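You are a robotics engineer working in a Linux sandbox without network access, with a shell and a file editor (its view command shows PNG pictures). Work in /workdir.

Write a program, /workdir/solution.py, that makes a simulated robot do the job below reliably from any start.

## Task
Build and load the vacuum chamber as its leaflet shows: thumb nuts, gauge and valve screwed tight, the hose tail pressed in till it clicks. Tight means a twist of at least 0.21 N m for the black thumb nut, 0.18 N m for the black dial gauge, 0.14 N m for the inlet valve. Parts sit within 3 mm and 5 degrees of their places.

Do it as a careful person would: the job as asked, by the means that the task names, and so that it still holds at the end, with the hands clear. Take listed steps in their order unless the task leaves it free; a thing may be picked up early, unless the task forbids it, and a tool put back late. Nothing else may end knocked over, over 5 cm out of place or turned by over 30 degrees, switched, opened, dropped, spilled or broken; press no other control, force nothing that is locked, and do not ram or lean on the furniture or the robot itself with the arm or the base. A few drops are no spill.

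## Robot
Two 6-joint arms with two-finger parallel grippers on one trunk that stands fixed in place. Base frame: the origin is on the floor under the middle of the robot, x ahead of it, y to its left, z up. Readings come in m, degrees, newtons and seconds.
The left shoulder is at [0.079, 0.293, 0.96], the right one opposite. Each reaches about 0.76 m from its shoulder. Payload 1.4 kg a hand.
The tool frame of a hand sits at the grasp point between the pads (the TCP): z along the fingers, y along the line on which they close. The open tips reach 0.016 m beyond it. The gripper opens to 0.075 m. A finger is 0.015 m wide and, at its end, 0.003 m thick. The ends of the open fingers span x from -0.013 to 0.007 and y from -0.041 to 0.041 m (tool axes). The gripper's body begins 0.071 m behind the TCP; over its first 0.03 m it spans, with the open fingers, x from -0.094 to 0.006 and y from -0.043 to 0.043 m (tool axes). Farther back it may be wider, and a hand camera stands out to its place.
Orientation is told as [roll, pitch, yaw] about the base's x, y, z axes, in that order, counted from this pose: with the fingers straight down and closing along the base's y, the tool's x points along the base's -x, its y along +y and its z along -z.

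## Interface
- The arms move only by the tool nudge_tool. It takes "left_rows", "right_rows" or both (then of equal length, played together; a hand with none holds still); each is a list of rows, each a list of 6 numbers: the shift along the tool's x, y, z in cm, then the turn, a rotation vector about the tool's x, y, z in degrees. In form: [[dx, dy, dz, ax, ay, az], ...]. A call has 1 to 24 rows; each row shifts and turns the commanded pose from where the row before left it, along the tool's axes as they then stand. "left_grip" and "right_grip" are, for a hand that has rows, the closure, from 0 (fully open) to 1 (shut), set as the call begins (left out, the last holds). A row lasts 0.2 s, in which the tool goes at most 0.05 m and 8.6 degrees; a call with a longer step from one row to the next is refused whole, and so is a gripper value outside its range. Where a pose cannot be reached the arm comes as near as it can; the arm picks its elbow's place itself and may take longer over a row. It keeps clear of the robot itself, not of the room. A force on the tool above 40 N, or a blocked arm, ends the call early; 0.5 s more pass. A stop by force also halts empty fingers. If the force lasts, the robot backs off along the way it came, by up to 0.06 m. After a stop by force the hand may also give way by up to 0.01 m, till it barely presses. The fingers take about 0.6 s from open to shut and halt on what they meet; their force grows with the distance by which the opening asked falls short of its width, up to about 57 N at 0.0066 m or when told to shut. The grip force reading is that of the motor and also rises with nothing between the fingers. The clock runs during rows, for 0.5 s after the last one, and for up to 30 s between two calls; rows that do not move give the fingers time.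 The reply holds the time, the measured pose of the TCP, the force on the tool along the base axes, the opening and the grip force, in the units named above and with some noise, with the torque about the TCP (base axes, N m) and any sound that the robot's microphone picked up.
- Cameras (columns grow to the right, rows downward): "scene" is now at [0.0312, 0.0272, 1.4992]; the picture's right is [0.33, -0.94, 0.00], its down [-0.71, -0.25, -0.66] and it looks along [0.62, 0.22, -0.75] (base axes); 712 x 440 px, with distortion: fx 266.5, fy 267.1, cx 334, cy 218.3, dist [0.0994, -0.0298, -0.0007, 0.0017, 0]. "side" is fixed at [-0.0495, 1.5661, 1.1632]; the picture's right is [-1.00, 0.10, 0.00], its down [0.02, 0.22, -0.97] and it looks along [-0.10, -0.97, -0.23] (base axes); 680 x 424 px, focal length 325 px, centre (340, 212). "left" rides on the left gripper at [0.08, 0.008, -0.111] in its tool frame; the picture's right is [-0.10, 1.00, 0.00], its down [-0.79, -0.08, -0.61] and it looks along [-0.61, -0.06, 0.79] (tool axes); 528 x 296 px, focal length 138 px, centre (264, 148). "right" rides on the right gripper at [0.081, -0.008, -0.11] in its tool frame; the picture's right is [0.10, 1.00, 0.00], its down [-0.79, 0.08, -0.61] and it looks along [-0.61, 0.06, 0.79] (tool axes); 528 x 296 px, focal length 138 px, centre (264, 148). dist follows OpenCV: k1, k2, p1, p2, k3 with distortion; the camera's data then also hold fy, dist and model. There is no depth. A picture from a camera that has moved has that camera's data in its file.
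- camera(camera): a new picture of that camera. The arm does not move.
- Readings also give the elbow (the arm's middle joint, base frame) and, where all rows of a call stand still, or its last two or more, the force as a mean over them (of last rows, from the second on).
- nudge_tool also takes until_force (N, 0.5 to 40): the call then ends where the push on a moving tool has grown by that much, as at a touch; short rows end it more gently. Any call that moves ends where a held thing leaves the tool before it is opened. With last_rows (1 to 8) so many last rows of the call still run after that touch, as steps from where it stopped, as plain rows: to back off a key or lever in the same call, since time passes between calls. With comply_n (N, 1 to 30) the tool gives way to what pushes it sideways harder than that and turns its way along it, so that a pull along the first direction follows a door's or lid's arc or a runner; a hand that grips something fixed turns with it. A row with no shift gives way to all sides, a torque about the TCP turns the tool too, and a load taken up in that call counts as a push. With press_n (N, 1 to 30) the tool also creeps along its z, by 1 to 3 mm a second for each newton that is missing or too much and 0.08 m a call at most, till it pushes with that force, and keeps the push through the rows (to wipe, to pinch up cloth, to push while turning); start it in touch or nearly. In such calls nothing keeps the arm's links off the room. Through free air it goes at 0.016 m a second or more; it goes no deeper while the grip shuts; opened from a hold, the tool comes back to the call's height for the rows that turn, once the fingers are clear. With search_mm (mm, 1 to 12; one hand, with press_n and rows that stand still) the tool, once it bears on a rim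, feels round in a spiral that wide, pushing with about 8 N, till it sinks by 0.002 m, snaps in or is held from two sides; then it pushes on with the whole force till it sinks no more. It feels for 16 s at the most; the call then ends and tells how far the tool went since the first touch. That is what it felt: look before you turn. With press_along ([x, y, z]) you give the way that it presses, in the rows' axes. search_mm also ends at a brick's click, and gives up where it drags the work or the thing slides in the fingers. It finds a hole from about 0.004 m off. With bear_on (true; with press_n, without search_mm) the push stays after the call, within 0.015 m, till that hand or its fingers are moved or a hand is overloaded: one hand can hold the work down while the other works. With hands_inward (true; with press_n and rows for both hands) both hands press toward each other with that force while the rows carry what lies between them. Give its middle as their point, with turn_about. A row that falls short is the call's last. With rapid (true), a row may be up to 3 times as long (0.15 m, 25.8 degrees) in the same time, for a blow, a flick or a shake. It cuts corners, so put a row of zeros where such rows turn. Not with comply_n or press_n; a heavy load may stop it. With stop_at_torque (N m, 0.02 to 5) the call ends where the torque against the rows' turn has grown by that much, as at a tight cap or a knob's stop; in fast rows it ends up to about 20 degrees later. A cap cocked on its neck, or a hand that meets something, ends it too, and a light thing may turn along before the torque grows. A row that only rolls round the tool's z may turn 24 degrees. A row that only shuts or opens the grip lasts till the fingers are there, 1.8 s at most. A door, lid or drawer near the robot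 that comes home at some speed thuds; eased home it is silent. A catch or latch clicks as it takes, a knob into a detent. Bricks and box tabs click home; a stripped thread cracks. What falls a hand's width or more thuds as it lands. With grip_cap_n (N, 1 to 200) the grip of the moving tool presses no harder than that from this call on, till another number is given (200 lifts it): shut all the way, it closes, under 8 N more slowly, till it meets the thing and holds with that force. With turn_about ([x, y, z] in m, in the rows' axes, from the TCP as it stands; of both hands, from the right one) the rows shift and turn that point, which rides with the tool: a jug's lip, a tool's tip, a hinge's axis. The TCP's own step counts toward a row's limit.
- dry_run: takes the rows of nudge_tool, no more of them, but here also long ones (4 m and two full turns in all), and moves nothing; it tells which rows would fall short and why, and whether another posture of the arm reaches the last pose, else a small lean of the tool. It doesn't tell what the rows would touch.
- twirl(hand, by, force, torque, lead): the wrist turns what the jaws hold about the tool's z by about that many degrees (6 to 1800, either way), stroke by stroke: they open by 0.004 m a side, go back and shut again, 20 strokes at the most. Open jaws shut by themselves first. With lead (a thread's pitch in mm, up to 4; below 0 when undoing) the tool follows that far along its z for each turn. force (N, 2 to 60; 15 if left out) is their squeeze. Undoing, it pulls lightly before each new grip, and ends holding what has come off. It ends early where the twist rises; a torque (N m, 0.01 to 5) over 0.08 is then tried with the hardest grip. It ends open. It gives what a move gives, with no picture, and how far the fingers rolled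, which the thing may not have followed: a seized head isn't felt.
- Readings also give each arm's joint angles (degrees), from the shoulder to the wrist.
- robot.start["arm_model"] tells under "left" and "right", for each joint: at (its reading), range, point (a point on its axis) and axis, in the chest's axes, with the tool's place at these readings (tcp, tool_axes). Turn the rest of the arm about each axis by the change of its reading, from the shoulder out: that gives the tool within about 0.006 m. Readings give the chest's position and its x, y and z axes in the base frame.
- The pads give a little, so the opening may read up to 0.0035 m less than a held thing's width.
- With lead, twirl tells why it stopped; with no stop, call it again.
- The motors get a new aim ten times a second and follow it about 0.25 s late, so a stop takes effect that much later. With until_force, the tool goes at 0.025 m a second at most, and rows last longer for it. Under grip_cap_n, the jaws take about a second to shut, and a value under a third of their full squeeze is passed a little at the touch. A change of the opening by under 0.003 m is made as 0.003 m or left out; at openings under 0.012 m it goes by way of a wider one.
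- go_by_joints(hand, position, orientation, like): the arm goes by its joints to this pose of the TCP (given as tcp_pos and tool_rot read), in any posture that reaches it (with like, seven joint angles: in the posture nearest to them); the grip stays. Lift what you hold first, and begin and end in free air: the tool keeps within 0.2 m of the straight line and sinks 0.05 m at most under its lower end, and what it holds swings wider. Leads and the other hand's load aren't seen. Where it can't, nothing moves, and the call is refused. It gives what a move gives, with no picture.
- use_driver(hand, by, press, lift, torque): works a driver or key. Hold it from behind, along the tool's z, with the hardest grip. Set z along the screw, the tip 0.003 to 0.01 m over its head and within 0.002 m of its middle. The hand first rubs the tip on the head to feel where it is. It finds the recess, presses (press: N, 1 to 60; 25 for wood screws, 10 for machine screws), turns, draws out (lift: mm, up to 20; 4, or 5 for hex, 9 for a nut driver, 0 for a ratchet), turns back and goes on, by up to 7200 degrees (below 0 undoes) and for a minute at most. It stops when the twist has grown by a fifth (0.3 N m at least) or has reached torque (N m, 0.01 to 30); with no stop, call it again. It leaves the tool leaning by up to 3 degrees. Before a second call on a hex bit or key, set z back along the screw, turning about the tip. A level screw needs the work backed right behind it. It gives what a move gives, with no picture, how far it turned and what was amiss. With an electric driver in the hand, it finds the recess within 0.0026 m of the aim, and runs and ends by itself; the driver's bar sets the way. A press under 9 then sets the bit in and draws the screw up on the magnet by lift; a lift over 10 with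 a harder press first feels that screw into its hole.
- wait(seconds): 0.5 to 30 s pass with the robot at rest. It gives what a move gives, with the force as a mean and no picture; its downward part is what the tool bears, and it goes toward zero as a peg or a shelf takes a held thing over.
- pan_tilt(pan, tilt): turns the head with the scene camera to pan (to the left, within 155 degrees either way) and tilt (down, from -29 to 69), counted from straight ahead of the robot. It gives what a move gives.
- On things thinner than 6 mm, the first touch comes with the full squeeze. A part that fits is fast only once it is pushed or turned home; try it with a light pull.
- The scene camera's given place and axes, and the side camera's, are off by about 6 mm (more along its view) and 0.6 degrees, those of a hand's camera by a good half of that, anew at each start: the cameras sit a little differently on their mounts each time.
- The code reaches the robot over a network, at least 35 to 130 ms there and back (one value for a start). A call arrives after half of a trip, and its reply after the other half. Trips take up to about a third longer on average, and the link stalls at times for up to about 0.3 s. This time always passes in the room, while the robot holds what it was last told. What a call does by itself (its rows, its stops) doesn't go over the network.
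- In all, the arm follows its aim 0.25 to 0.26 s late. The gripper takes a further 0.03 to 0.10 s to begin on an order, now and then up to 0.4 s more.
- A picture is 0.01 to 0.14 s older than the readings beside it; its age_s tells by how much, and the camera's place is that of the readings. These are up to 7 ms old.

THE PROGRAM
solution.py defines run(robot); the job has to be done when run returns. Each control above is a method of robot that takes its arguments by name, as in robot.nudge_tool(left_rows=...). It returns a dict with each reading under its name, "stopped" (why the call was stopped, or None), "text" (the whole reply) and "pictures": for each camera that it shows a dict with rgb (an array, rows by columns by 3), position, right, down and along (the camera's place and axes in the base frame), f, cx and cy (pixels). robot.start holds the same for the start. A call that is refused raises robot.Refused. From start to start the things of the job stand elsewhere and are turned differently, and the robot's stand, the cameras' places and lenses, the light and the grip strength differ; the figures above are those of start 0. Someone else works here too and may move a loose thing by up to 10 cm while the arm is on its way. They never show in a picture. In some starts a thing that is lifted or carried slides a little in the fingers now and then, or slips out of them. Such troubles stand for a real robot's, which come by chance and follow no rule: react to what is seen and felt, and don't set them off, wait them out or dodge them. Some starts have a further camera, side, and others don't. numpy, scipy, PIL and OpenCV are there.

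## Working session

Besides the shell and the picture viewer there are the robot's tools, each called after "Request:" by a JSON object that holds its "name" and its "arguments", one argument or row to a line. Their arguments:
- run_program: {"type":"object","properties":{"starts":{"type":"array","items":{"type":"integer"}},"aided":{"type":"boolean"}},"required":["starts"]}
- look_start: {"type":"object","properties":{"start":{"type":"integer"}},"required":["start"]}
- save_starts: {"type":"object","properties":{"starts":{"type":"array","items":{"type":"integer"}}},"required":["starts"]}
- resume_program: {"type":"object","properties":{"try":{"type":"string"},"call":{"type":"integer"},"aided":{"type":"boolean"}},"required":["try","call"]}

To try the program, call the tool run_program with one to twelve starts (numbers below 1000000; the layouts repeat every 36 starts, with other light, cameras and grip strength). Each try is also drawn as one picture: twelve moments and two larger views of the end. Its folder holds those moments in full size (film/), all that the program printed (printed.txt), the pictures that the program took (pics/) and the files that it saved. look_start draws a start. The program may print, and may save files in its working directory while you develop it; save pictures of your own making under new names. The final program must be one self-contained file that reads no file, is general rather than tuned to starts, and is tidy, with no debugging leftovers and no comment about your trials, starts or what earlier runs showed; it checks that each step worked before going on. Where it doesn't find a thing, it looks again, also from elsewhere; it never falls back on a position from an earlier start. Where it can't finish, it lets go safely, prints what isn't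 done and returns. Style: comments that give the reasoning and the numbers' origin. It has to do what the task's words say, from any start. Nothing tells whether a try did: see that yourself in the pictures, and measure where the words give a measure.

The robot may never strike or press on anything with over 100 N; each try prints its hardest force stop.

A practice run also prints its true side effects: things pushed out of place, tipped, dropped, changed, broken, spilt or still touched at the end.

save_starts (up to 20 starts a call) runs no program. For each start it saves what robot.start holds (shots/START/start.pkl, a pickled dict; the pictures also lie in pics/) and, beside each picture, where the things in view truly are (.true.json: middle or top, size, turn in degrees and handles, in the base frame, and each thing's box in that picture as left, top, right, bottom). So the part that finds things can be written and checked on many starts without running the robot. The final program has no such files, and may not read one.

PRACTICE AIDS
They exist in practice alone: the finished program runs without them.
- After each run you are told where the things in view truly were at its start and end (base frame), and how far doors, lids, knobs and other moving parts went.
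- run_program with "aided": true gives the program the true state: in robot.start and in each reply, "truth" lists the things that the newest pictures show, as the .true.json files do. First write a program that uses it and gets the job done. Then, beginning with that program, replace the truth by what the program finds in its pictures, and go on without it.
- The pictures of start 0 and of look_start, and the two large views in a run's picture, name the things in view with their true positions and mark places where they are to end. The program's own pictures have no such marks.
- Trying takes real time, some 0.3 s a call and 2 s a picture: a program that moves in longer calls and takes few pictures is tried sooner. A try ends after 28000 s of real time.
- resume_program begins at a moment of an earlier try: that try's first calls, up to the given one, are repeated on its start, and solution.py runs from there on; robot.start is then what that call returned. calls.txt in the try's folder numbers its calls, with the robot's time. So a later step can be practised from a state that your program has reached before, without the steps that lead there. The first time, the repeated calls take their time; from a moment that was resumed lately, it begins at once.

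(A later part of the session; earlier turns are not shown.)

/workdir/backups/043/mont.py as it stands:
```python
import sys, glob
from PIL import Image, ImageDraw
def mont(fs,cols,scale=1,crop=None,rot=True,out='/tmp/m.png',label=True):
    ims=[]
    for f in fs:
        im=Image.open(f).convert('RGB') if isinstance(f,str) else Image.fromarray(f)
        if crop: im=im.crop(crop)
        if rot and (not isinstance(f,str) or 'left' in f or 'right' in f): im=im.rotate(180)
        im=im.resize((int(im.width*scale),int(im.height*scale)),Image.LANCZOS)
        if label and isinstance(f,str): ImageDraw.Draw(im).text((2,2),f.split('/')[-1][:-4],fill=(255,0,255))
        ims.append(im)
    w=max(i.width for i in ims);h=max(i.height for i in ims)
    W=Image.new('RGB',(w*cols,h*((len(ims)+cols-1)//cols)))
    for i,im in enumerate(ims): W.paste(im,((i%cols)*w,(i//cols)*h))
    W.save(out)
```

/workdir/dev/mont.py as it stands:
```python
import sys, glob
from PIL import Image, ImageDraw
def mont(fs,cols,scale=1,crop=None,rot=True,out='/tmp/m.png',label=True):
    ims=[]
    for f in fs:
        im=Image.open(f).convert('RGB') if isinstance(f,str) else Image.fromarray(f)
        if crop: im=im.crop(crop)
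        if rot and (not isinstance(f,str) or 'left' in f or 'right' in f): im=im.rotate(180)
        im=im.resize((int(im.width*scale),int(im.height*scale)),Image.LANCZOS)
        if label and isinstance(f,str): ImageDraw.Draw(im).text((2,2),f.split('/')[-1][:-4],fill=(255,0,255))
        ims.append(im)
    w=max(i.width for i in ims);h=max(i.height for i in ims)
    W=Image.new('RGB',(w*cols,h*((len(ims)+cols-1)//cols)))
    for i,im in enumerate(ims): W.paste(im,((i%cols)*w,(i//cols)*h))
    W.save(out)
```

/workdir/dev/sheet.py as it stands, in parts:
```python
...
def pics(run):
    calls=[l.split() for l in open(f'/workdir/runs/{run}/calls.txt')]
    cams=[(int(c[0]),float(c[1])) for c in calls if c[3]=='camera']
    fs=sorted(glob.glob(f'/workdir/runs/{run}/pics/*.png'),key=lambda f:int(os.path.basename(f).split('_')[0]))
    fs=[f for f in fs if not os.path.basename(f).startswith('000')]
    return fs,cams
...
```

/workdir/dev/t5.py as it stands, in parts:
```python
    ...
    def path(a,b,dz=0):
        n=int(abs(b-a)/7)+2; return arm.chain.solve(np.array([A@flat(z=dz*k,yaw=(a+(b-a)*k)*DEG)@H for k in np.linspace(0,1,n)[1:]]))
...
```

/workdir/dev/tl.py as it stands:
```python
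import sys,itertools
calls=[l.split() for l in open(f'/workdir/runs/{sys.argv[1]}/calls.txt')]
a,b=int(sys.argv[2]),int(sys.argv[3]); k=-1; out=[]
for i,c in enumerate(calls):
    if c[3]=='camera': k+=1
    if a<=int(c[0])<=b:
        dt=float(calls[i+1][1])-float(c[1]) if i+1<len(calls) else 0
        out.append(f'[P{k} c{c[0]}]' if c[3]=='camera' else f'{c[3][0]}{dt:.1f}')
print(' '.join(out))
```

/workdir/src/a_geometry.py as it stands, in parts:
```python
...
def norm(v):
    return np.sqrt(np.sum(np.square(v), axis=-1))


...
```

View /tmp/m.png

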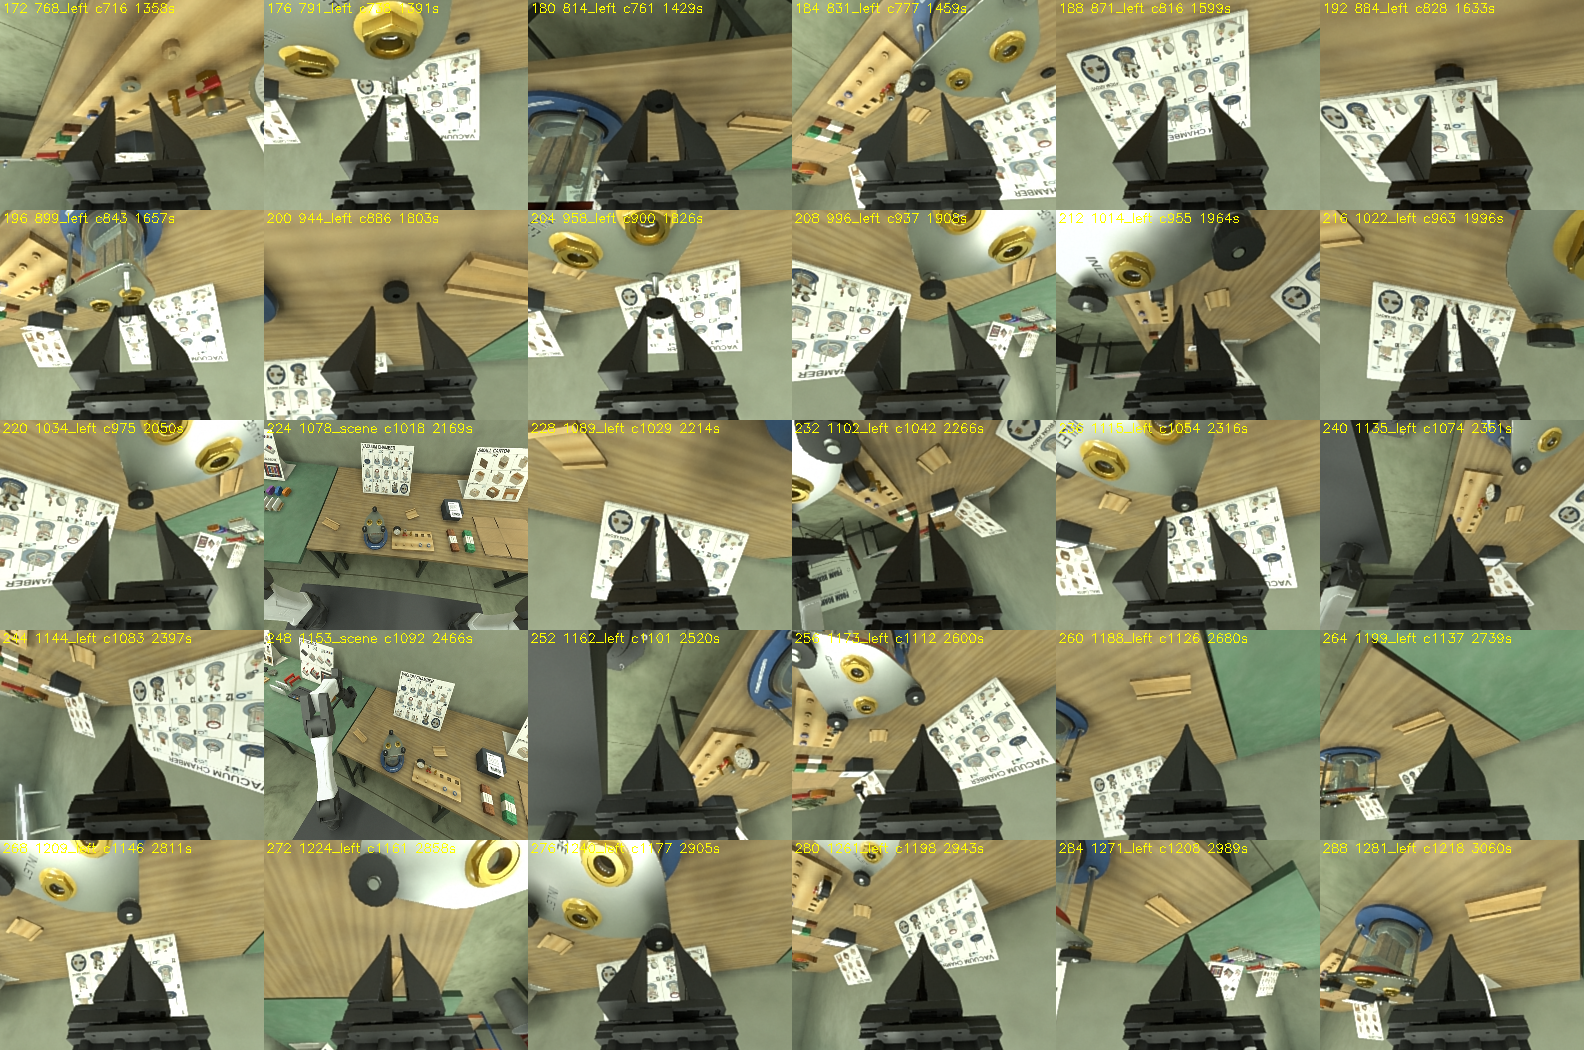

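```bash
cd /workdir && cat > dev/crk.py <<'E'
import glob,re,numpy as np
np.set_printoptions(precision=1,suppress=True,linewidth=200)
rows=[]
for f in sorted(glob.glob('runs/04[67]_*/notes.txt')):
    cur=None
    for l in open(f):
        if 'CRANK' in l:
            p=l.split(); cur=dict(run=f[5:-10],n=p[0],kind=p[2],side=p[3],span=float(p[4]),lean=float(p[5]),off=[],anch=None,scr=None,cen=0); rows.append(cur)
        elif cur and 'anchor' in l and cur['anch'] is None: cur['anch']=re.sub(r'\s+',' ',l.split('anchor')[1].strip())[5:]
        elif cur and ' screw ' in l and cur['scr'] is None: cur['scr']=' '.join(l.split()[-2:])
        elif cur and ' turned ' in l and 'off [' in l: cur['off'].append(np.array(l.split('off [')[1].split(']')[0].split(),float))
        elif cur and '  off [' in l: cur['cen']+=1
rows=[r for r in rows if r['kind']=='nut' and len(r['off'])>5]
for r in rows: o=np.array(r['off']); r['mx']=np.linalg.norm(o[:,:2],axis=1).max()
print(len(rows), np.percentile([r['mx'] for r in rows],[10,50,75,90]))
for lean in sorted({r['lean'] for r in rows}): print(lean,np.array(sorted(r['mx'] for r in rows if r['lean']==lean)))
for r in sorted(rows,key=lambda r:-r['mx'])[:12]:
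    o=np.array(r['off']); print(r['run'],r['n'],r['side'],r['span'],r['lean'],len(o),'mx %.1f'%r['mx'],o.mean(0),r['anch'],'|',r['scr'])
E
python dev/crk.py; python - <<'E'
import sys; sys.path.insert(0,'/workdir/dev'); from sheet import *
a,_=pics('049_start121'); b,_=pics('049_start127')
ims=[cv2.imread(f) for f in [a[207],a[208],a[220],a[221],a[222],a[223],b[191],b[194],b[197],b[198],b[199],b[204]]]
os.remove('/tmp/m.png'); cv2.imwrite('/tmp/m.png',np.vstack([np.hstack(ims[k:k+3]) for k in range(0,12,3)]))
E
```

```text
64 [1.7 2.8 3.5 4.8]
6.0 [2.4 2.5 2.8 2.8 3.9 4.  4.2]
12.0 [2.3 3.2]
18.0 [0.9 1.  1.4 1.5 1.6 1.8 2.  2.2 2.2 2.3 2.3 2.3 2.3 2.4 2.5 2.6 2.7 2.7 2.7 2.8 3.  3.1 3.1 3.2 3.2 3.2 3.3 3.5 3.5 3.6 3.7 4.5 5.  5.2 6.2 6.7 8.5]
24.0 [1.4 1.7 1.8 1.8 2.5 2.5 3.2 4. ]
30.0 [2.6 3.1 3.2 3.5]
36.0 [ 2.   2.4  2.5  3.9 11.4]
47.0 [4.9]
047_start115 712 left 140.0 36.0 23 mx 11.4 [ 2.3  2.5 -0.2] [ 5.73 -0.36 4.22] [-0.25 -0.34 0.17] 0.54 0.34 | 0.54 0.84
047_start35 783 left 215.0 18.0 15 mx 8.5 [ 0.9 -2.  -1. ] [-2.59 1.58 -0.67] [-0.11 0.5 -0.06] 0.98 0.40 | 0.83 0.83
047_start115 581 left 200.0 18.0 11 mx 6.7 [-4.4 -2.8 -1.4] [ 1.1 2.26 -1.21] [0.19 0.34 0.11] 0.80 0.57 | 0.80 0.83
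046_start31 679 left 215.0 18.0 10 mx 6.2 [-3.7 -2.4 -0.8] [-0.03 2.09 -0.57] [0.36 0.13 0.41] 0.77 0.57 | 0.78 0.84
047_start110 606 left 215.0 18.0 10 mx 5.2 [-0.5 -4.2 -0.6] [-3.38 4.16 0.03] [-0.09 0.29 0.1 ] 0.86 0.46 | 0.81 0.84
047_start109 569 left 215.0 18.0 10 mx 5.0 [-2.8 -2.7 -1. ] [-2.23 3.53 -0.87] [0.08 0.41 0.27] 0.83 0.59 | 0.79 0.84
047_start111 630 right 120.0 47.0 25 mx 4.9 [ 1.4 -0.7 -0.5]  [-1.1 -0.05 -0.4 ] [ 0.1 0.19 -0.07] 0.79 0.45 | 0.85 0.80
047_start112 672 left 200.0 18.0 11 mx 4.5 [-2.4 -2.2 -0.7] [ 0.06 2.99 -1.77] [ 0.32 -0.03 0.05] 0.77 0.59 | 0.76 0.83
046_start28 561 right 210.0 6.0 14 mx 4.2 [ 0.9 -0.7  0.4]  [-1.29 0.69 -1.06] [ 0.31 0.06 -0.02] 0.74 0.57 | 0.83 0.85
046_start29 664 left 230.0 6.0 13 mx 4.0 [0.4 1.4 0.1] [-2.2 0.6 -0.6] [ 0.38 0.3 -0.16] 0.77 0.63 | 0.75 0.85
047_start35 669 left 150.0 24.0 14 mx 4.0 [ 1.6  2.4 -1.7] [-1.06 0.84 -1.1 ] [ 0.11 0.06 -0.1 ] 0.99 0.47 | 0.79 0.83
047_start114 779 left 225.0 6.0 10 mx 3.9 [ 1.5  2.2 -0.2] [-1.1 -0.52 -1.04] [-0.11 -0.18 0.03] 0.89 0.66 | 0.80 0.84
```

View /tmp/m.png

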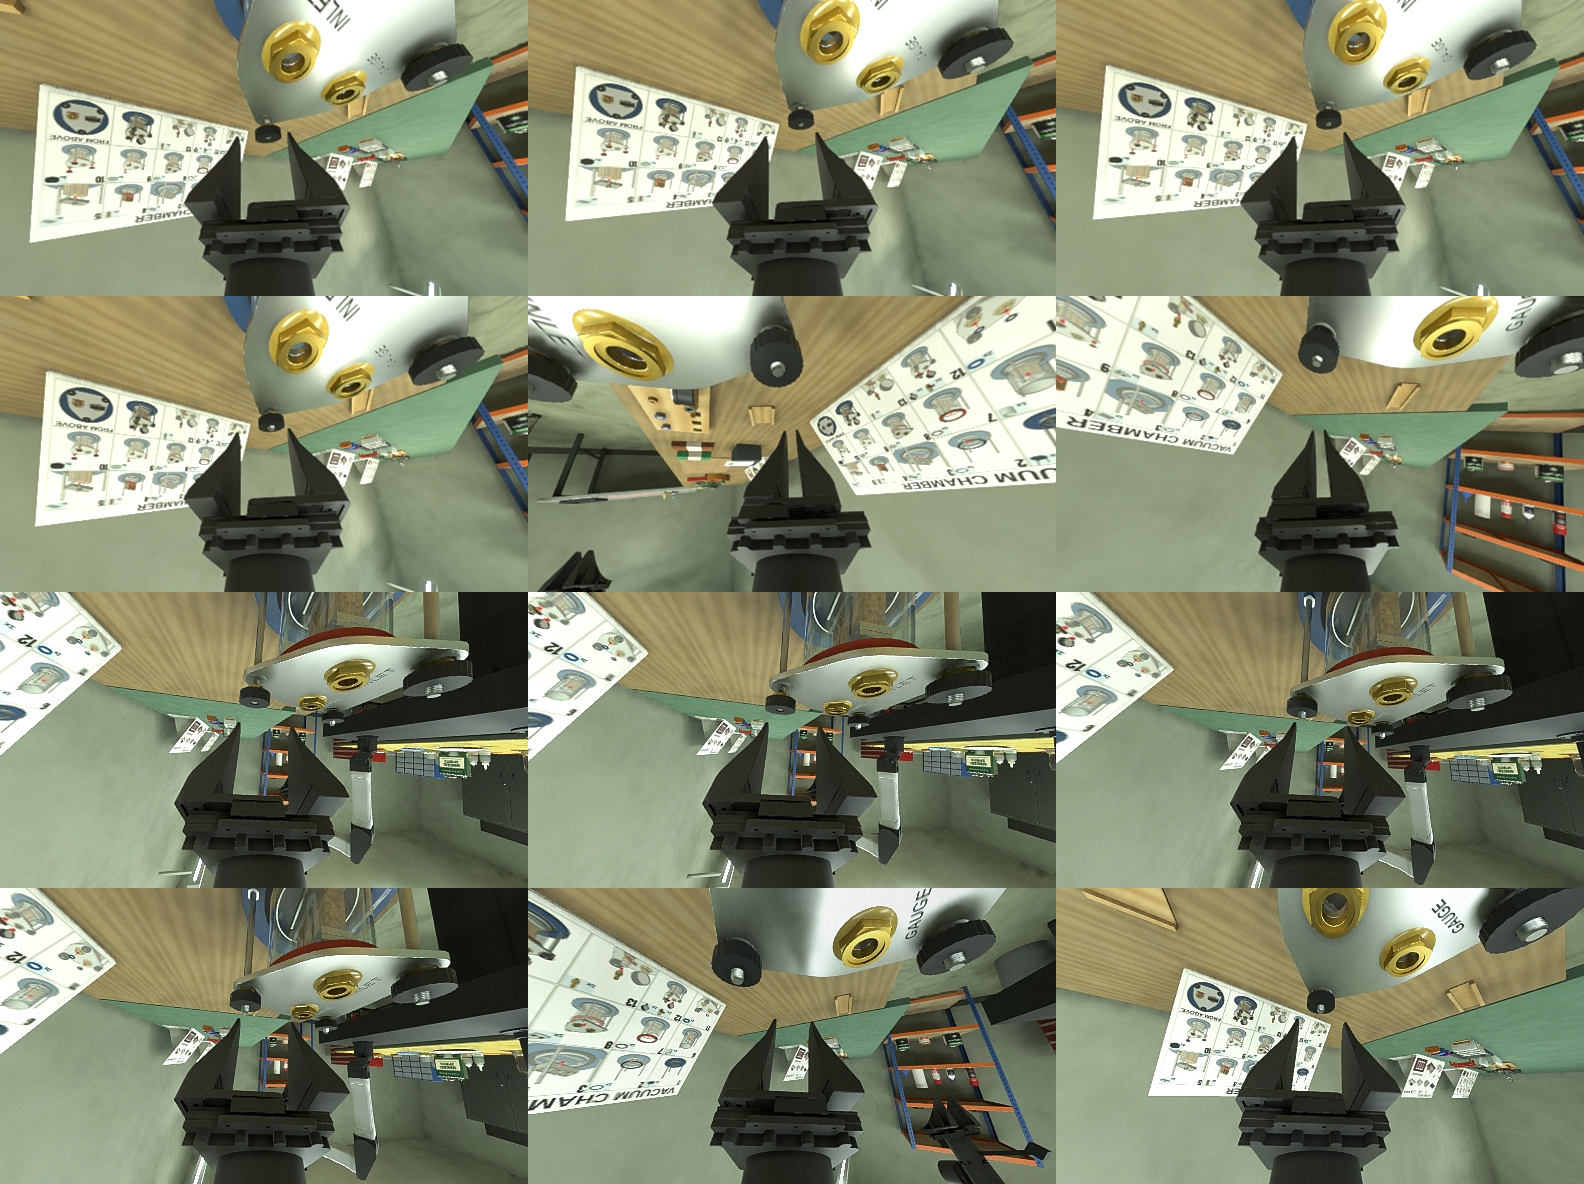

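```bash
cd /workdir && sed -n '/^class Arm/,$p' src/d_arm.py | grep -v '#dev'
```

```text
class Arm:
    def __init__(self, link, side):
        self.link, self.side, self.chain, self.as_read = link, side, Chain(side), Chain(side)
        self.offsets, self.flex = np.zeros(6), FLEX.copy()  # true minus read joint angles; see Calibration
        self.aim, self.astray = self.read(), True  # the joint angles aimed at; whether that is only a guess
        self.mount = inverse(self.chain.tool(self.aim)) @ View(link.readings["pictures"][side]).T
        self.left_over = np.eye(4)  # from the pose that the rows add up to, to that of the aim
        self.trail, self.slides = TRAIL.copy(), np.zeros(6)  # as this arm has it; from how many slides that is known
        self.kick = np.full((6, 2), 0.3 * DEG)  # how far past its band a pulse just frees a joint, each way
        self.closure, self.held, self.grasp = 0.0, None, None
        self.corrections = {}  # by kind of anchor: the last one that its camera needed
        self.in_hand = self.as_taken = np.eye(4)  # the held part in the tool's axes: now, and when gripped

    def reading(self, name):
        return np.array(self.link.readings[f"{self.side}_{name}"])

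    def read_tool(self):
        axes = Rotation.from_euler("xyz", self.reading("tool_rot"), degrees=True).as_matrix() @ FINGERS_DOWN
        return pose(axes, self.reading("tcp_pos"))

    def read(self):
        """The angles are read to 0.1 degrees and the TCP to 0.1 mm; together they give about 0.03."""
        q = self.reading("joint angles")[JOINTS] * DEG
        T, J, told = self.as_read.tool(q), self.as_read.jacobian(q), self.read_tool()
        miss = np.r_[np.zeros(6), 4 * (told - T)[:3, 3], turn_vector(told @ inverse(T))]
        return q + np.linalg.lstsq(np.vstack([np.eye(6), 4 * J[:3], J[3:]]), miss, rcond=None)[0]

    def error(self, q):
        return self.offsets + self.flex * self.chain.loads(q)

    @property
    def q(self):
        read = self.read()
        return read + self.error(read)

    @property
    def tool(self):
        return self.chain.tool(self.q)

    @property
    def opening(self):
        return float(self.reading("opening"))

    @property
    def frame(self):
        return self.in_hand if self.held else np.eye(4)

    @property
    def part(self):
        return self.tool @ self.frame

    @property
    def holds(self):
        return self.held is not None and self.opening > max(1 * MM, self.grasp.width - 5 * MM)

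    @property
    def at_ease(self):
        return np.abs(self.aim - self.neutral(self.read())).max() < 0.8 * DEG

    def room(self, q):
        """The least angle between true joint angles and the ends of their ranges; -1 if unreachable."""
        read = q - self.offsets
        room = np.minimum(read - LOWEST, HIGHEST - read)
        room[..., 2] -= 20 * DEG  # the elbow is straight at 14 degrees, and of no use near there
        return np.nan_to_num(room.min(-1), nan=-1.0)

    def send(self, aims, **options):
        """Play joint aims as rows, split where a step is too long."""
        aims = np.clip(np.vstack([self.aim, aims]), LOWEST + 0.2 * DEG, HIGHEST - 0.2 * DEG)
        aims[0], aims[:, 2] = self.aim, np.maximum(aims[:, 2], 17 * DEG)
        while True:
            poses = self.chain.tool(aims)
            steps = inverse(poses[:-1]) @ poses[1:]
            counts = np.maximum(norm(steps[:, :3, 3]) / ROW_SHIFT, norm(turn_vector(steps)) / ROW_TURN)
            counts = np.ceil(counts / (3 if options.get("rapid") else 1))
            if counts.max() <= 1:
                break
            aims = np.vstack([aims[0]] + [np.linspace(a, b, max(int(n), 1) + 1)[1:]
                                          for a, b, n in zip(aims, aims[1:], counts)])
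        rows = [self.row(step) for step in steps]
        for first in range(0, len(rows), CALL_ROWS):
            reply = self.link.call("nudge_tool", **{f"{self.side}_rows": rows[first:first + CALL_ROWS],
                                                    f"{self.side}_grip": self.closure}, **options)
            if reply["stopped"] or "out of reach" in reply["text"]:
                self.aim, self.astray = self.read(), True
                raise Failed(f"the {self.side} arm was stopped: {reply['stopped'] or 'out of reach'}")
        self.aim = aims[-1]

    def row(self, step):
        """The robot takes a row to two decimals; what that leaves over goes into the next one that moves."""
        if np.allclose(step, np.eye(4)):
            return [0.0] * 6
        step = self.left_over @ step
        row = np.round(np.r_[step[:3, 3], turn_vector(step)] / ROW_UNITS, 2)
        self.left_over = inverse(nudged(row * ROW_UNITS)) @ step
        return row.tolist()

    def realign(self):
        """After a stop the robot aims at where the arm then stood, which is not read. An absolute move sets it anew."""
        if self.astray:
            self.astray, aim, told = False, self.read(), self.read_tool()
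            with contextlib.suppress(Failed):
                self.link.call("go_by_joints", hand=self.side, position=self.reading("tcp_pos").tolist(),
                               orientation=self.reading("tool_rot").tolist(), like=self.reading("joint angles").tolist())
                self.aim, self.left_over = aim, inverse(told) @ self.as_read.tool(aim)

    def band(self, read):
        """Middle and half width of the band of aims in which each joint stands still at these readings."""
        own, load = self.chain.loads(read), np.zeros(6)
        if self.held:
            middle = apply(self.in_hand, self.held.corners.mean(0))
            load = -self.chain.jacobian(read, middle)[2] * WEIGHTS.get(self.held.kind, 0)
        return read - SAG * own - load / STIFFNESS, self.trail + TRAIL_GROWTH * np.abs(own + load)

    def neutral(self, read):
        return self.band(read)[0]

    def follow(self, path, push=None, at=(0, 0, 0), hold=2, wait=False, learn=True, **options):
        """Run along true joint angles, one a row.

        `push` is a wrench (tool on work, at a point of the tool) to build up on the way and keep,
        or several, spread evenly over the rows. With `wait`, the fingers get to their opening first.
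        """
        start = self.read()
        path = np.vstack([start, path - self.error(np.asarray(path))])
        still = np.abs(path - start).max(0) < 0.1 * DEG
        path[:, still] = start[still]
        steps = np.diff(path, axis=0)
        speed = np.vstack([0 * start, (steps[:-1] + steps[1:]) / 2, 0 * start])
        way = np.zeros_like(path)
        for k in range(len(steps)):
            moving = np.clip(steps[k] / (0.03 * DEG), -1, 1)
            way[k + 1] = np.where(np.abs(moving) < 1, np.clip(way[k] + moving, -1, 1), moving)
        way[0] = way[1]
        middles, widths = np.swapaxes([self.band(q) for q in path], 0, 1)
        aims = middles + widths * way + DRAG * speed
        aims = np.vstack([aims] + [aims[-1]] * hold)
        if push is not None:
            knots = np.array(push if np.ndim(push) == 2 else (np.zeros(6), push))
            rows = np.linspace(0, len(knots) - 1, len(aims))
            wrenches = np.column_stack([np.interp(rows, range(len(knots)), part) for part in knots.T])
            reads = [*path, *[path[-1]] * hold]
            aims = aims + [w @ self.chain.jacobian(q, at) / STIFFNESS for q, w in zip(reads, wrenches)]
        else:
            aims = np.vstack([aims, middles[-1]])
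        if wait:  # a first row that stands still lasts that long; the robot takes it only from an arm at ease
            aims = np.vstack([[self.aim] if self.at_ease else [self.neutral(start)] * 3, aims])
        self.send(aims, **options)
        if push is not None or self.astray or not learn:
            return
        end = self.read()
        slid = (np.sum(steps[-4:] * way[-1], 0) > 0.2 * DEG) & (np.abs(end - start) > 0.15 * DEG)
        slid &= np.abs(way[-1]) == 1
        # The mean of how far each joint fell short; more than half a degree is a touch, not friction.
        self.slides += slid
        self.trail += slid * way[-1] * np.clip(path[-1] - end, -0.5 * DEG, 0.5 * DEG) / (self.slides + 1.3)

    def timed(self, path, pace):
        """Rows along a joint path with a soft start and stop; `pace` is metres per row."""
        poses = self.chain.tool(path)
        steps = inverse(poses[:-1]) @ poses[1:]
        length = np.r_[0, np.cumsum(np.maximum(norm(steps[:, :3, 3]), 0.3 * norm(turn_vector(steps))) + 1e-9)]
        count = int(length[-1] / pace) + 2
        speed = np.minimum(np.minimum(np.arange(count) + 1, count - np.arange(count)), 3.0)
        at = np.cumsum(speed) / speed.sum() * length[-1]
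        return np.column_stack([np.interp(at, length, joint) for joint in path.T])

    def line(self, goal, start=None, count=12):
        """Joint angles along the straight way of the tool to a pose."""
        start = self.tool if start is None else start
        share = np.linspace(0, 1, count)[:, None]
        poses = np.tile(np.eye(4), (count, 1, 1))
        poses[:, :3, 3] = start[:3, 3] + share * (goal[:3, 3] - start[:3, 3])
        poses[:, :3, :3] = start[:3, :3] @ Rotation.from_rotvec(share * turn_vector(inverse(start) @ goal)).as_matrix()
        return self.chain.solve(poses)

    def move(self, goal, pace=0.008, **options):
        path = self.line(goal)
        if np.isnan(path).any() or self.room(path[-1]) < -0.5 * DEG:
            raise Failed(f"out of the {self.side} arm's reach")
        self.follow(self.timed(path, pace), **options)

    def rise(self, by):
        """Straight up, as far as the arm reaches. Far out the shoulder sticks hardest, so the height is checked."""
        goal = shifted(self.tool, by * EZ)
        for extra in (0, 2 * MM, 6 * MM):
            path = self.line(shifted(goal, extra * EZ))
            path = path[np.cumprod(self.room(path) > min(0, self.room(path[0]) - DEG)) > 0]
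            if len(path) > 1 and goal[2, 3] - self.tool[2, 3] > min(5 * MM, by / 3):
                self.follow(self.timed(path, max(0.008, by / 12)))

    def rest(self, rows=1):
        """Put the aim in the middle of the bands where the arm stands: it then presses on nothing."""
        self.send([self.neutral(self.read())] * rows)

    def bear(self, read, point, force):
        """Aim past the posture `read`, so that a point of the tool presses with this force."""
        aim = self.neutral(read) + force @ self.chain.jacobian(read, point)[:3] / STIFFNESS
        self.send(np.vstack([np.linspace(self.aim, aim, 5)[1:], aim, aim]))

    def set_opening(self, opening):
        """The fingers go there as the next move begins."""
        self.closure = float(np.clip(1 - opening / FULL_OPENING, 0, 1))

    def grip(self, opening, **options):
        self.set_opening(opening)
        self.send([self.aim] * 2, **options)

    # ----- fine moves of the held part's origin or, with an empty hand, of the TCP

    def swung(self, q, height):
        """Joint angles with it brought to a height by the shoulder alone."""
        q, point = q.copy(), self.frame[:3, 3]
        for _ in range(3):
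            q[1] += (height - apply(self.chain.tool(q), point)[2]) / self.chain.jacobian(q, point)[2, 1]
        return q

    def dip(self, height):
        """Send it toward a height by the shoulder alone: the other joints stay stuck, so the way is known.
        It presses with about 0.4 N for each millimetre it is kept from."""
        self.follow(self.timed(np.linspace(self.q, self.swung(self.q, height), 5), 0.005), learn=False)

    def swing_to(self, height):
        """The same through free air, till it is there. A short way takes a little more, to free the joint."""
        way = np.sign(height - self.part[2, 3])
        for extra in np.array([0, 0.7, 2, 4.5]) * MM:
            left = (height - self.part[2, 3]) * way
            if left < max((1.1 if way < 0 else 2) * MM, 0.6 * extra):
                return
            self.dip(height + way * extra)

    def landing(self, goal):
        """Where a dip to the height of `goal` would bring it."""
        return self.chain.tool(self.swung(self.q, goal[2, 3])) @ self.frame

    def landing_miss(self, goal):
        """Shift (x, y) and yaw from there to the goal."""
        landed = self.landing(goal)
        return np.r_[goal[:2, 3] - landed[:2, 3], turn_vector(goal @ inverse(landed))[2]]

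    def jog(self, miss, lever, least):
        """One small step by `miss`; yaw counts as much as it moves a point at `lever`.

        The big joints jump by millimetres when they break free. The wrist's joints, given
        one-row pulses, step by about 0.45 of what the pulse has over their breakaway.
        """
        before, size = self.read(), 3 if lever else 2
        J = self.chain.jacobian(self.q, self.frame[:3, 3])[[0, 1, 5]] * [[1], [1], [lever]]
        joints = max(([3, 4, 5][:size], [3, 0, 5][:size], [2, 4, 5][:size]),
                     key=lambda some: abs(np.linalg.det(J[:size, some])) * (4 if some[:2] == [3, 4] else 1))
        want, pulse, (middle, width) = np.zeros(6), np.zeros(6), self.band(before)
        want[joints] = np.linalg.solve(J[:size, joints], (miss * [1, 1, lever])[:size])
        joints = [j for j in joints if norm(J[:, j] * want[j]) > least]
        for j in joints:
            pulse[j] = np.sign(want[j]) * (width[j] + self.kick[j, int(want[j] > 0)] + 2.0 * min(abs(want[j]), DEG))
        self.send([middle + pulse, middle + np.clip(want, -0.5 * DEG, 0.5 * DEG)])
        moved = self.read() - before
        for j in joints:
            short = min(abs(want[j]), DEG) - moved[j] * np.sign(want[j])
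            stuck = abs(moved[j]) < 0.06 * DEG
            self.kick[j, int(want[j] > 0)] += np.clip(0.8 * short + 0.1 * DEG * stuck, -0.4 * DEG, 0.4 * DEG)
        self.kick = np.clip(self.kick, -0.7 * width[:, None], 1.5 * width[:, None])

    def trim(self, goal, within, lever=0.0, tries=6):
        """Bring the landing miss under `within`, and keep clear of the goal's height meanwhile."""
        for _ in range(tries):
            if norm(self.landing_miss(goal) * [1, 1, lever]) < within:
                return
            if (self.part - goal)[2, 3] < 2.5 * MM:  # the wrist lowers the tool as it steps inward
                self.swing_to(goal[2, 3] + 5 * MM)
            self.jog(self.landing_miss(goal), lever, within / 2)

    def hover(self, goal, height, aside=1.0):
        """The tool's pose from which sinking by `height` brings it to `goal`.

        That way is slanted; it is cut short where it would begin more than `aside` off the upright.
        """
        q = self.chain.solve(goal @ inverse(self.frame))
        if self.room(q) < -0.5 * DEG:
            raise Failed(f"out of the {self.side} arm's reach")
        way = self.chain.jacobian(q, self.frame[:3, 3])[:3, 1]
        height = min(height, aside * abs(way[2]) / (norm(way[:2]) + 1e-6))
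        return self.chain.tool(self.swung(q, goal[2, 3] + height))

    def look(self):
        view = View(self.link.call("camera", camera=self.side)["pictures"][self.side])
        view.arm, view.read, view.opening = self, self.read(), self.opening
        self.locate(view)
        for hull in hand_hulls(view.opening):
            view.cover(apply(inverse(self.mount), hull))
        return view

    def locate(self, view):
        view.tool = self.chain.tool(view.read + self.error(view.read))
        view.T = view.tool @ self.mount


# The finger in the tool's axes (mm), measured with both hands' cameras: at each z the
# x of its back edge and its thickness. Its front face is at x = 6, its pad is flat.
FINGER = np.array([(14.5, -9.8, 1.9), (8, -15.8, 3.1), (0, -21.6, 4.6), (-10, -28.1, 6.2),
                   (-25, -37.2, 12.4), (-45, -50.9, 20.8), (-71, -94, 24)])
FINGER_FRONT, FINGER_END = 6.0, 15.4
PAD_THICKNESS = 0.9  # the fingers look that much farther out than the opening reads
DARK = (-1, 0, 0)


def finger_outline(opening):
    wires, pad = [], opening / MM / 2 + PAD_THICKNESS
    for side in (1, -1):
        if pad > 10:
            wires.append(Wire([(x, side * pad, z) for z, x, _ in FINGER[:6]], (0, side, 0), DARK))
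        wires.append(Wire([(FINGER_FRONT, side * (pad + t), z) for z, _, t in FINGER[:6]], (0, -side, 0), DARK))
        wires.append(Wire([(FINGER_FRONT, side * (pad + y), FINGER_END) for y in (0.3, 1.5)], -EZ, DARK))
    return wires


def hand_hulls(opening):
    """Convex pieces of the hand that stand in its own camera's picture."""
    pad = opening / MM / 2 + PAD_THICKNESS
    hulls = [list(itertools.product((-94, 8), (-46, 46), (-71, -100))),
             list(itertools.product((-80, 20), (-36, 36), (-85, -135)))]
    for side, first in itertools.product((1, -1), range(len(FINGER) - 1)):
        hulls.append([(x, side * (pad + y), z + (z > 10)) for z, back, thick in FINGER[first:first + 2]
                      for x, y in ((back, 0), (FINGER_FRONT, 0), (FINGER_FRONT, thick))])
    return [np.array(hull, float) * MM for hull in hulls]


def hand_solids(opening, sign):
    """The hand as it hides things from other cameras, in the tool's axes."""
    sideways, pad = pose(turn(-90 * DEG * EX)), opening / MM / 2 + PAD_THICKNESS
    solids = [box((-95, 9), (-45, 45), (-100, -70)), Round(33, (-220, -100), at=(-44, 0)),
              box((68, 106), (8 * sign - 22, 8 * sign + 22), (-138, -100)), box((0, 70), (-10, 18), (-128, -112))]
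    for (z0, back0, _), (z1, back1, thick) in ((FINGER[0], FINGER[3]), (FINGER[3], FINGER[5]), (FINGER[5], FINGER[6])):
        corners = [(back0 - 1, -z0 - 1.5), (FINGER_FRONT + 1, -z0 - 1.5), (FINGER_FRONT + 1, -z1), (back1 - 1, -z1)]
        solids += [Prism(corners, y, frame=sideways) for y in ((pad, pad + thick), (-pad - thick, -pad))]
    return solids
```

```bash
cd /workdir && sed -n '/^class Fit/,/^def /p' src/c_vision.py | grep -v '#dev'; sed -n '/^def joined/,/^$/p' src/*.py; sed -n '/    def standing/,/    def anchored/p' src/i_cell.py | grep -v '#dev' | sed -n '/def look(/,$p'; sed -n '/def measure_base/,/^$/p;/def set_pose/,/^$/p' src/l_arranging.py
```

```text
class Fit:
    """A part's pose from its edges in some views, held toward a prior.

    `spread` is the prior's standard deviation of shift (mm) and turn (degrees) in the
    part's axes, or its covariance. `match` is the share of the visible edges that were
    found where the pose puts them, and `seen` the share of the part in the best view.
    `odds` weighs the edges found against the way from the prior, to choose between fits.
    """

    def __init__(self, views, solids, T, spread, others=(), reaches=(4, 3, 2, 1.5, 1.5), start=None,
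                 masked=True):
        spread = np.array(spread, float)
        covariance = spread if spread.ndim == 2 else np.diag((spread * np.repeat([MM, DEG], 3)) ** 2)
        prior = np.linalg.inv(covariance)
        self.T, self.information = T if start is None else start, prior
        for reach in reaches:
            outlines = [Outline(view, solids, self.T, others, masked) for view in views]
            outlines = [o for o in outlines if len(o.at) > 5]
            if not outlines:
                self.match = self.seen = self.odds = 0.0
                return
            offset, clarity = np.hstack([o.measure(reach) for o in outlines])
            J, weights = np.vstack([o.jacobian() for o in outlines]), np.hstack([o.weights for o in outlines])
            back = inverse(self.T) @ T
            home, step = np.r_[back[:3, 3], turn_vector(back)], np.zeros(6)
            for _ in range(6):
                miss = offset - J @ step
                # Neighbouring samples share their errors, so each counts as 0.7 px, not 0.3.
                w = weights * clarity / (1 + (miss / (0.4 * reach)) ** 2) ** 2 / 0.7 ** 2
                self.information = J.T @ (J * w[:, None]) + prior
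                step = np.linalg.solve(self.information, J.T @ (w * offset) + prior @ home)
            self.T = self.T @ nudged(step)
            self.match = weights @ (clarity * (np.abs(miss) < 0.7)) / weights.sum()
            self.odds = weights @ (clarity * np.exp(-(miss / 0.6) ** 2)) - 0.5 * (step - home) @ prior @ (step - home)
            self.seen = max(len(o.at) / o.whole for o in outlines)
def joined(main, parts):
    """The solids of a thing and of the parts on it, in its own axes."""
    return [solid.moved(inverse(main.T) @ thing.T) for thing in (main, *parts) for solid in thing.solids]

    def look(self, arm=None):
        """A picture from a hand's camera, or else from the head's."""
        if arm:
            view = arm.look()
        else:
            view = View(self.link.call("camera", camera="scene")["pictures"]["scene"])
            view.T = view.T @ self.head_error
        view.balance(self.gains.get(arm.side if arm else "scene", np.ones(3)))
        view.hands = [(hand_solids(a.opening, a.chain.sign), a.tool) for a in self.arms if a is not arm]
        return view

    def look_over(self, turn_number=0):
        for arm in self.arms:
            if not arm.held:
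                self.park(arm)
        pan, tilt = HEAD_TURNS[turn_number]
        self.link.call("pan_tilt", pan=pan, tilt=tilt)
        return self.look()

    def hiding(self, *but):
        """The things that may stand between a camera and a part."""
        for arm in self.arms:
            if arm.held:
                arm.held.T = arm.part
        return [(t.solids, t.T) for t in self.things if t not in but and t.solids
                and any(norm(t.T[:2, 3] - b.T[:2, 3]) < 0.2 for b in but)]

    def fit(self, views, thing, spread, T=None, reaches=(4, 3, 2, 1.5, 1.5), start=None):
        return Fit(views, thing.solids, thing.T if T is None else T, spread, self.hiding(thing), reaches, start)

    def sight(self, view, thing, T, doubt, rise, yaw):
        """The best fit of a resting part that may lie up to `doubt` beside T, `rise` mm higher and `yaw` degrees round."""
        spread, fits = level_spread(T, (5, 5, rise, 0.4, 0.4, yaw)), []
        for start in (turned(T, way * yaw * DEG * EZ) for way in (0, 1, -1)):
            if all(fit.match < 0.6 * thing.plainness for fit in fits):
                outline = Outline(view, thing.solids, start, self.hiding(thing))
                slides = [outline.best_slide(start, doubt)[0], 0 * EX] if len(outline.at) > 5 else [0 * EX]
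                fits += [self.fit([view], thing, spread, shifted(start, by), (3, 3, 2, 1.5, 1.5)) for by in slides]
        return max(fits, key=lambda fit: fit.match)

    def set_pose(self, thing, T):
        """Take over a part's place and yaw, for it and all that is built on it or lies on it."""
        change = flat(*T[:2, 3], 0, yaw_of(T @ inverse(thing.T))) @ inverse(flat(*thing.T[:2, 3]))
        for other in self.things:
            if other is thing or {"base": other.fitted, "tray": other.on_tray}.get(thing.kind):
                other.T = change @ other.T

    def anchored(self, view, main):
    def measure_base(self):
        """Fit the base anew from both hands: all that follows is measured against it."""
        base, views = self.one("base"), []
        for arm in self.arms:
            out = unit((base.T[:3, 3] - arm.chain.root) * [1, 1, 0])
            axes = hand_axes(np.arctan2(out[1], out[0]), 35 * DEG)
            q = arm.chain.solve(pose(axes, base.T[:3, 3] - 0.07 * out + 0.21 * EZ))
            if arm.room(q) > 2 * DEG:
                self.make_room(arm, q[None])
                self.go(arm, q)
                views.append(self.look(arm))
        # It may have slid in the fingers; a centimetre off, its round rims still match by 0.35.
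        starts = (base.T @ flat(x * MM, y * MM, 0, yaw * DEG) for x, y, yaw in itertools.product(*[(0, -12, 12)] * 2, (0, -8, 8)))
        fits = [self.fit(views, base, (6, 6, 1, 0.3, 0.3, 3), T, (5, 4, 3, 2, 1.5, 1.5)) for T in starts]
        fit = max(fits, key=lambda fit: fit.match + 0.05 * (fit is fits[0]))
        note("BASE", fmt(base.T), fmt(fit.T), fit.match)  #dev
        if fit.match < (0.35 if base.sought else 0.5):
            raise Missing(base)
        self.set_pose(base, fit.T)
```

```bash
cd /workdir && python dev/sheet.py 049_start122 "range(140,540,12)" 7 "(110,10,418,220)" 0.72 2>&1 | tail -1; cp /tmp/m.png /tmp/a.png; python dev/sheet.py 049_start119 "range(140,210,2)" 7 "(154,40,374,200)" 1.0
```

```text
IndexError: list index out of range
233 233
```

View /tmp/m.png

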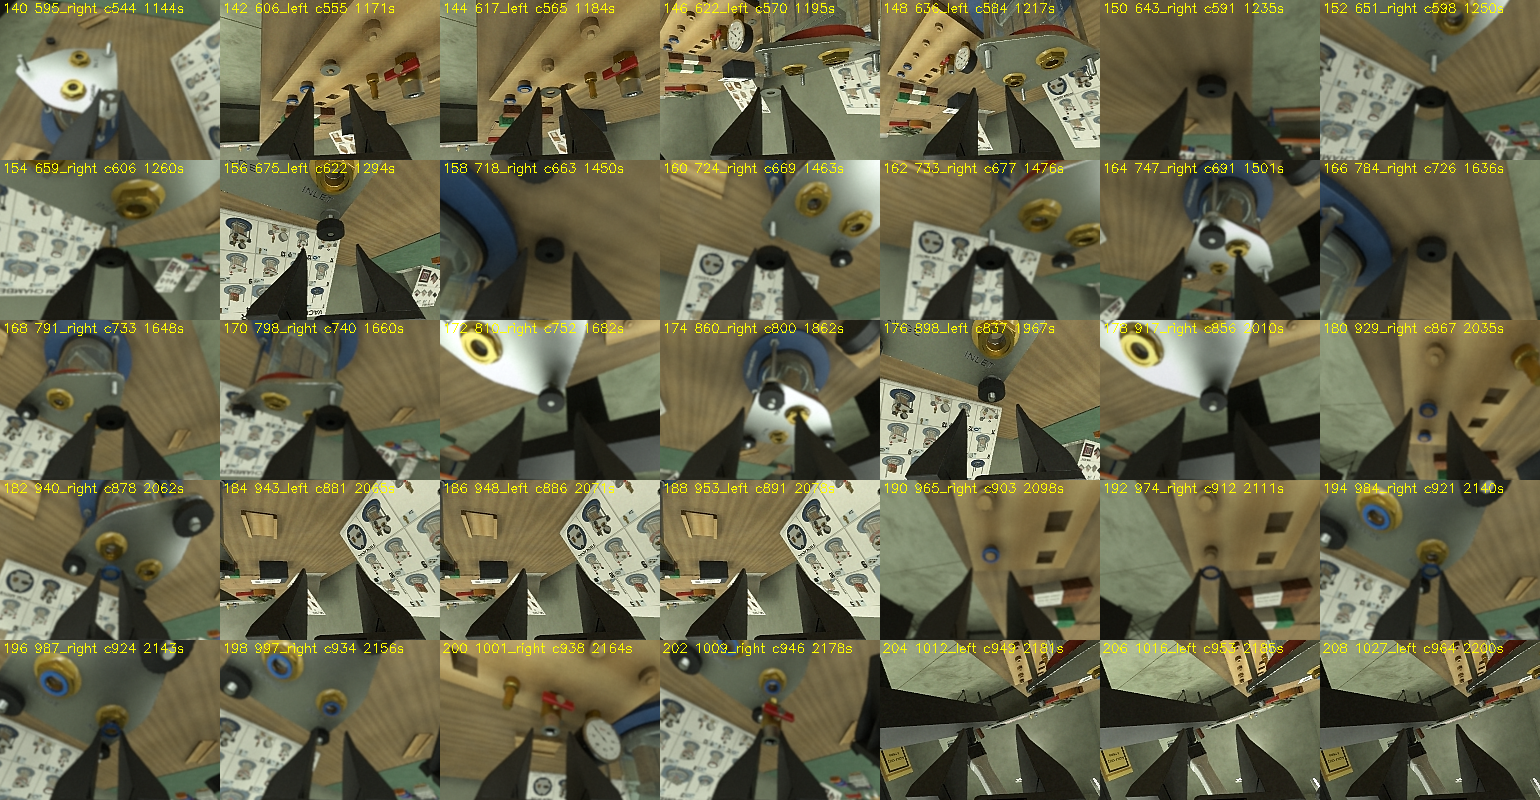

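```bash
cd /workdir && ls runs/049_start122/pics/*.png | wc -l; cat dev/lib.py | head -60
```

```text
474
"""dev: loads src/*.py into one namespace and adds offline helpers"""
import glob, pickle, sys, os, json
sys.path.insert(0,'/workdir/dev')
for _f in sorted(glob.glob('/workdir/src/*.py')): exec(compile(open(_f).read(),_f,'exec'))
from mont import mont
np.set_printoptions(precision=3,suppress=True,linewidth=170)
def read_tool(s,h): return pose(Rotation.from_euler('xyz',s[h+'_tool_rot'],degrees=True).as_matrix()@FINGERS_DOWN,s[h+'_tcp_pos'])
def draw(v,items,scale=3,boxsize=None,centre=None,masked=True,rot=False,col=(255,0,255)):
    im=cv2.resize(v.rgb,None,fx=scale,fy=scale,interpolation=cv2.INTER_CUBIC); U=[np.zeros((0,2))]
    for m,T in items:
        o=Outline(v,m,T,[i for i in items if i[0] is not m and not isinstance(i[0][0],Wire)],masked); U.append(o.at)
        for u in (o.at+.5)*scale-.5: cv2.circle(im,(int(round(u[0])),int(round(u[1]))),0 if scale<4 else 1,col,-1)
    if boxsize is not None:
        U=np.vstack(U); c=v.project(np.array(centre)) if centre is not None else (U.min(0)+U.max(0))/2 if len(U) else v.middle
        bw,bh=(boxsize,boxsize) if np.isscalar(boxsize) else boxsize
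        x0=int(np.clip(c[0]*scale-bw/2,0,im.shape[1]-bw)); y0=int(np.clip(c[1]*scale-bh/2,0,im.shape[0]-bh)); im=im[y0:y0+bh,x0:x0+bw]
    return np.ascontiguousarray(im[::-1,::-1] if rot else im)
def shape_fit(views,poses,make,P,free,reach=1.5,iters=4,spread=(1,1,1,.2,.2,.2),masked=True,others=(),quiet=False):
    """shape parameters (mm) and one pose per view, each held toward its start"""
    P0=list(poses); W=np.diag(1/(np.array(spread)*np.repeat([MM,DEG],3))**2)
    for it in range(iters):
        nf=len(free); H=np.zeros((nf,nf)); bb=np.zeros(nf); st=[]; ss=0;sw=0
        for v,To,Tp in zip(views,poses,P0):
            mk=(lambda P: make(P,v)) if make.__code__.co_argcount==2 else make
            o=Outline(v,mk(P),To,others,masked); eye=inverse(o.to_camera)[:3,3]; Js=[]
            if len(o.at)<6: st.append((np.zeros((6,6)),np.zeros((6,nf)),np.zeros(6))); continue
            for k in free:
                X2=np.vstack([c for s in mk({**P,k:P[k]+1e-4}) for c in s.curves(eye)])[:,:3]
                Js.append(((o.pixels(X2[o.shown])-o.at)*o.normals).sum(1)/1e-4 if len(X2)==len(o.shown) else np.zeros(len(o.at)))
            Js=np.stack(Js,1); d,w=o.measure(reach); w=o.weights*w/(1+(d/(reach*.5))**2)**2/.25; J=o.jacobian(); back=inverse(To)@Tp
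            A=np.linalg.inv(J.T@(J*w[:,None])+W); B=J.T@(Js*w[:,None]); c=J.T@(w*d)+W@np.r_[back[:3,3],turn_vector(back)]
            H+=Js.T@(Js*w[:,None])-B.T@A@B; bb+=Js.T@(w*d)-B.T@A@c; st.append((A,B,c)); ss+=(w*d*d).sum(); sw+=w.sum()
        x=np.linalg.solve(H+np.eye(nf)*.3,bb)
        P={**P,**{k:P[k]+dx for k,dx in zip(free,x)}}; poses=[To@nudged(A@(c-B@x)) for To,(A,B,c) in zip(poses,st)]
    if not quiet: print({k:round(float(P[k]),2) for k in free},'rms',round(np.sqrt(ss/sw),3))
    return P,poses
def ortho(V,To,z,ext,res=.25,centre=(0,0),mode='median',hide=None):
    xs=np.arange(-ext,ext,res)+res/2; X=np.stack(np.meshgrid(xs+centre[0],-xs+centre[1]),-1); X=np.dstack([X,np.full(X.shape[:2],z)])*MM; out=[]
    for k,v in enumerate(V):
        T=To[k] if isinstance(To,list) else To
        uv=v.project(apply(T,X)); im=sample(v.rgb,uv).astype(np.float32); im[~v.usable(uv)]=np.nan; out.append(im)
    import warnings; warnings.simplefilter('ignore')
    return np.nan_to_num((np.nanmedian if mode=='median' else np.nanmean)(out,0)).clip(0,255).astype(np.uint8)
def ticks(im,x0,y1,res,step=10):
    h,w=im.shape[:2]; im=np.ascontiguousarray(im)
    for x in np.arange(np.ceil(x0/step)*step,x0+w*res,step): u=int((x-x0)/res); cv2.line(im,(u,0),(u,8),(255,0,255)); cv2.putText(im,f'{x:.0f}',(u-8,20),0,.35,(255,0,255))
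    for y in np.arange(np.floor(y1/step)*step,y1-h*res,-step): u=int((y1-y)/res); cv2.line(im,(0,u),(8,u),(255,0,255)); cv2.putText(im,f'{y:.0f}',(10,u+4),0,.35,(255,0,255))
    return im
class FakeLink:
    def __init__(s,start): s.readings=dict(start); s.pic=None
    def call(s,name,**k): return {'pictures':s.pic}
def replay(run,start=None):
    """arms and views of a logged run"""
    L=pickle.load(open(f'/workdir/runs/{run}/log.pkl','rb'))
    st=L[0]['start'] if 'start' in L[0] else pickle.load(open(f'/workdir/shots/{start}/start.pkl','rb'))
    link=FakeLink(st); arms={h:Arm(link,h) for h in ('left','right')}; V=[]
    for i,l in enumerate(L):
        if l['name']=='camera':
            c=l['args']['camera']; link.readings.update(l['state']); link.pic=l['pics']
            V.append(arms[c].look() if c in arms else View(l['pics'][c])); V[-1].index=i; V[-1].state=l['state']
```

```bash
cd /workdir && python dev/sheet.py 049_start122 "range(120,474,9)" 8 "(110,10,418,220)" 0.64 2>&1 | tail -1; cp /tmp/m.png /tmp/a.png; python dev/sheet.py 049_start119 "range(121,142)" 7 "(154,40,374,200)" 1.0; python dev/tl.py 049_start119 470 590
```

```text
IndexError: list index out of range
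233 233
n0.2 [P127 c471] n0.8 n4.5 n0.1 [P128 c475] n0.9 n2.4 n5.5 n2.9 n0.1 [P129 c481] n3.0 n0.1 [P130 c484] n1.0 n1.1 n2.3 n1.8 n1.8 n0.2 [P131 c491] n1.1 n2.1 n0.1 [P132 c495] n2.3 n5.4 n4.4 n2.9 n0.1 [P133 c501] n3.8 n2.0 n0.1 [P134 c505] n2.2 n5.6 n4.5 n2.8 n0.2 [P135 c511] n3.9 n2.0 n0.2 [P136 c515] n2.1 n2.2 n5.4 n4.7 n2.8 n0.2 [P137 c522] n5.5 n2.2 n1.3 n1.0 n2.1 n0.1 [P138 c529] n1.1 n2.0 n2.2 n2.9 n1.6 n2.7 n5.5 n4.0 n0.1 [P139 c539] n5.4 n3.4 n2.0 n0.2 [P140 c544] n2.0 n2.4 n0.9 n1.2 n2.8 n0.1 [P141 c551] n5.7 n3.6 n0.1 [P142 c555] n0.1 [P143 c557] n1.1 n1.0 n2.0 n2.2 n0.8 n2.4 n0.1 [P144 c565] n0.1 [P145 c567] n2.8 n0.1 [P146 c570] n1.0 n2.0 n0.2 [P147 c574] n2.0 n2.3 n3.0 n1.7 n1.8 n0.8 n1.3 n2.8 n0.1 [P148 c584] n1.1 n5.6 n3.7 n0.1 [P149 c589] n0.1
```

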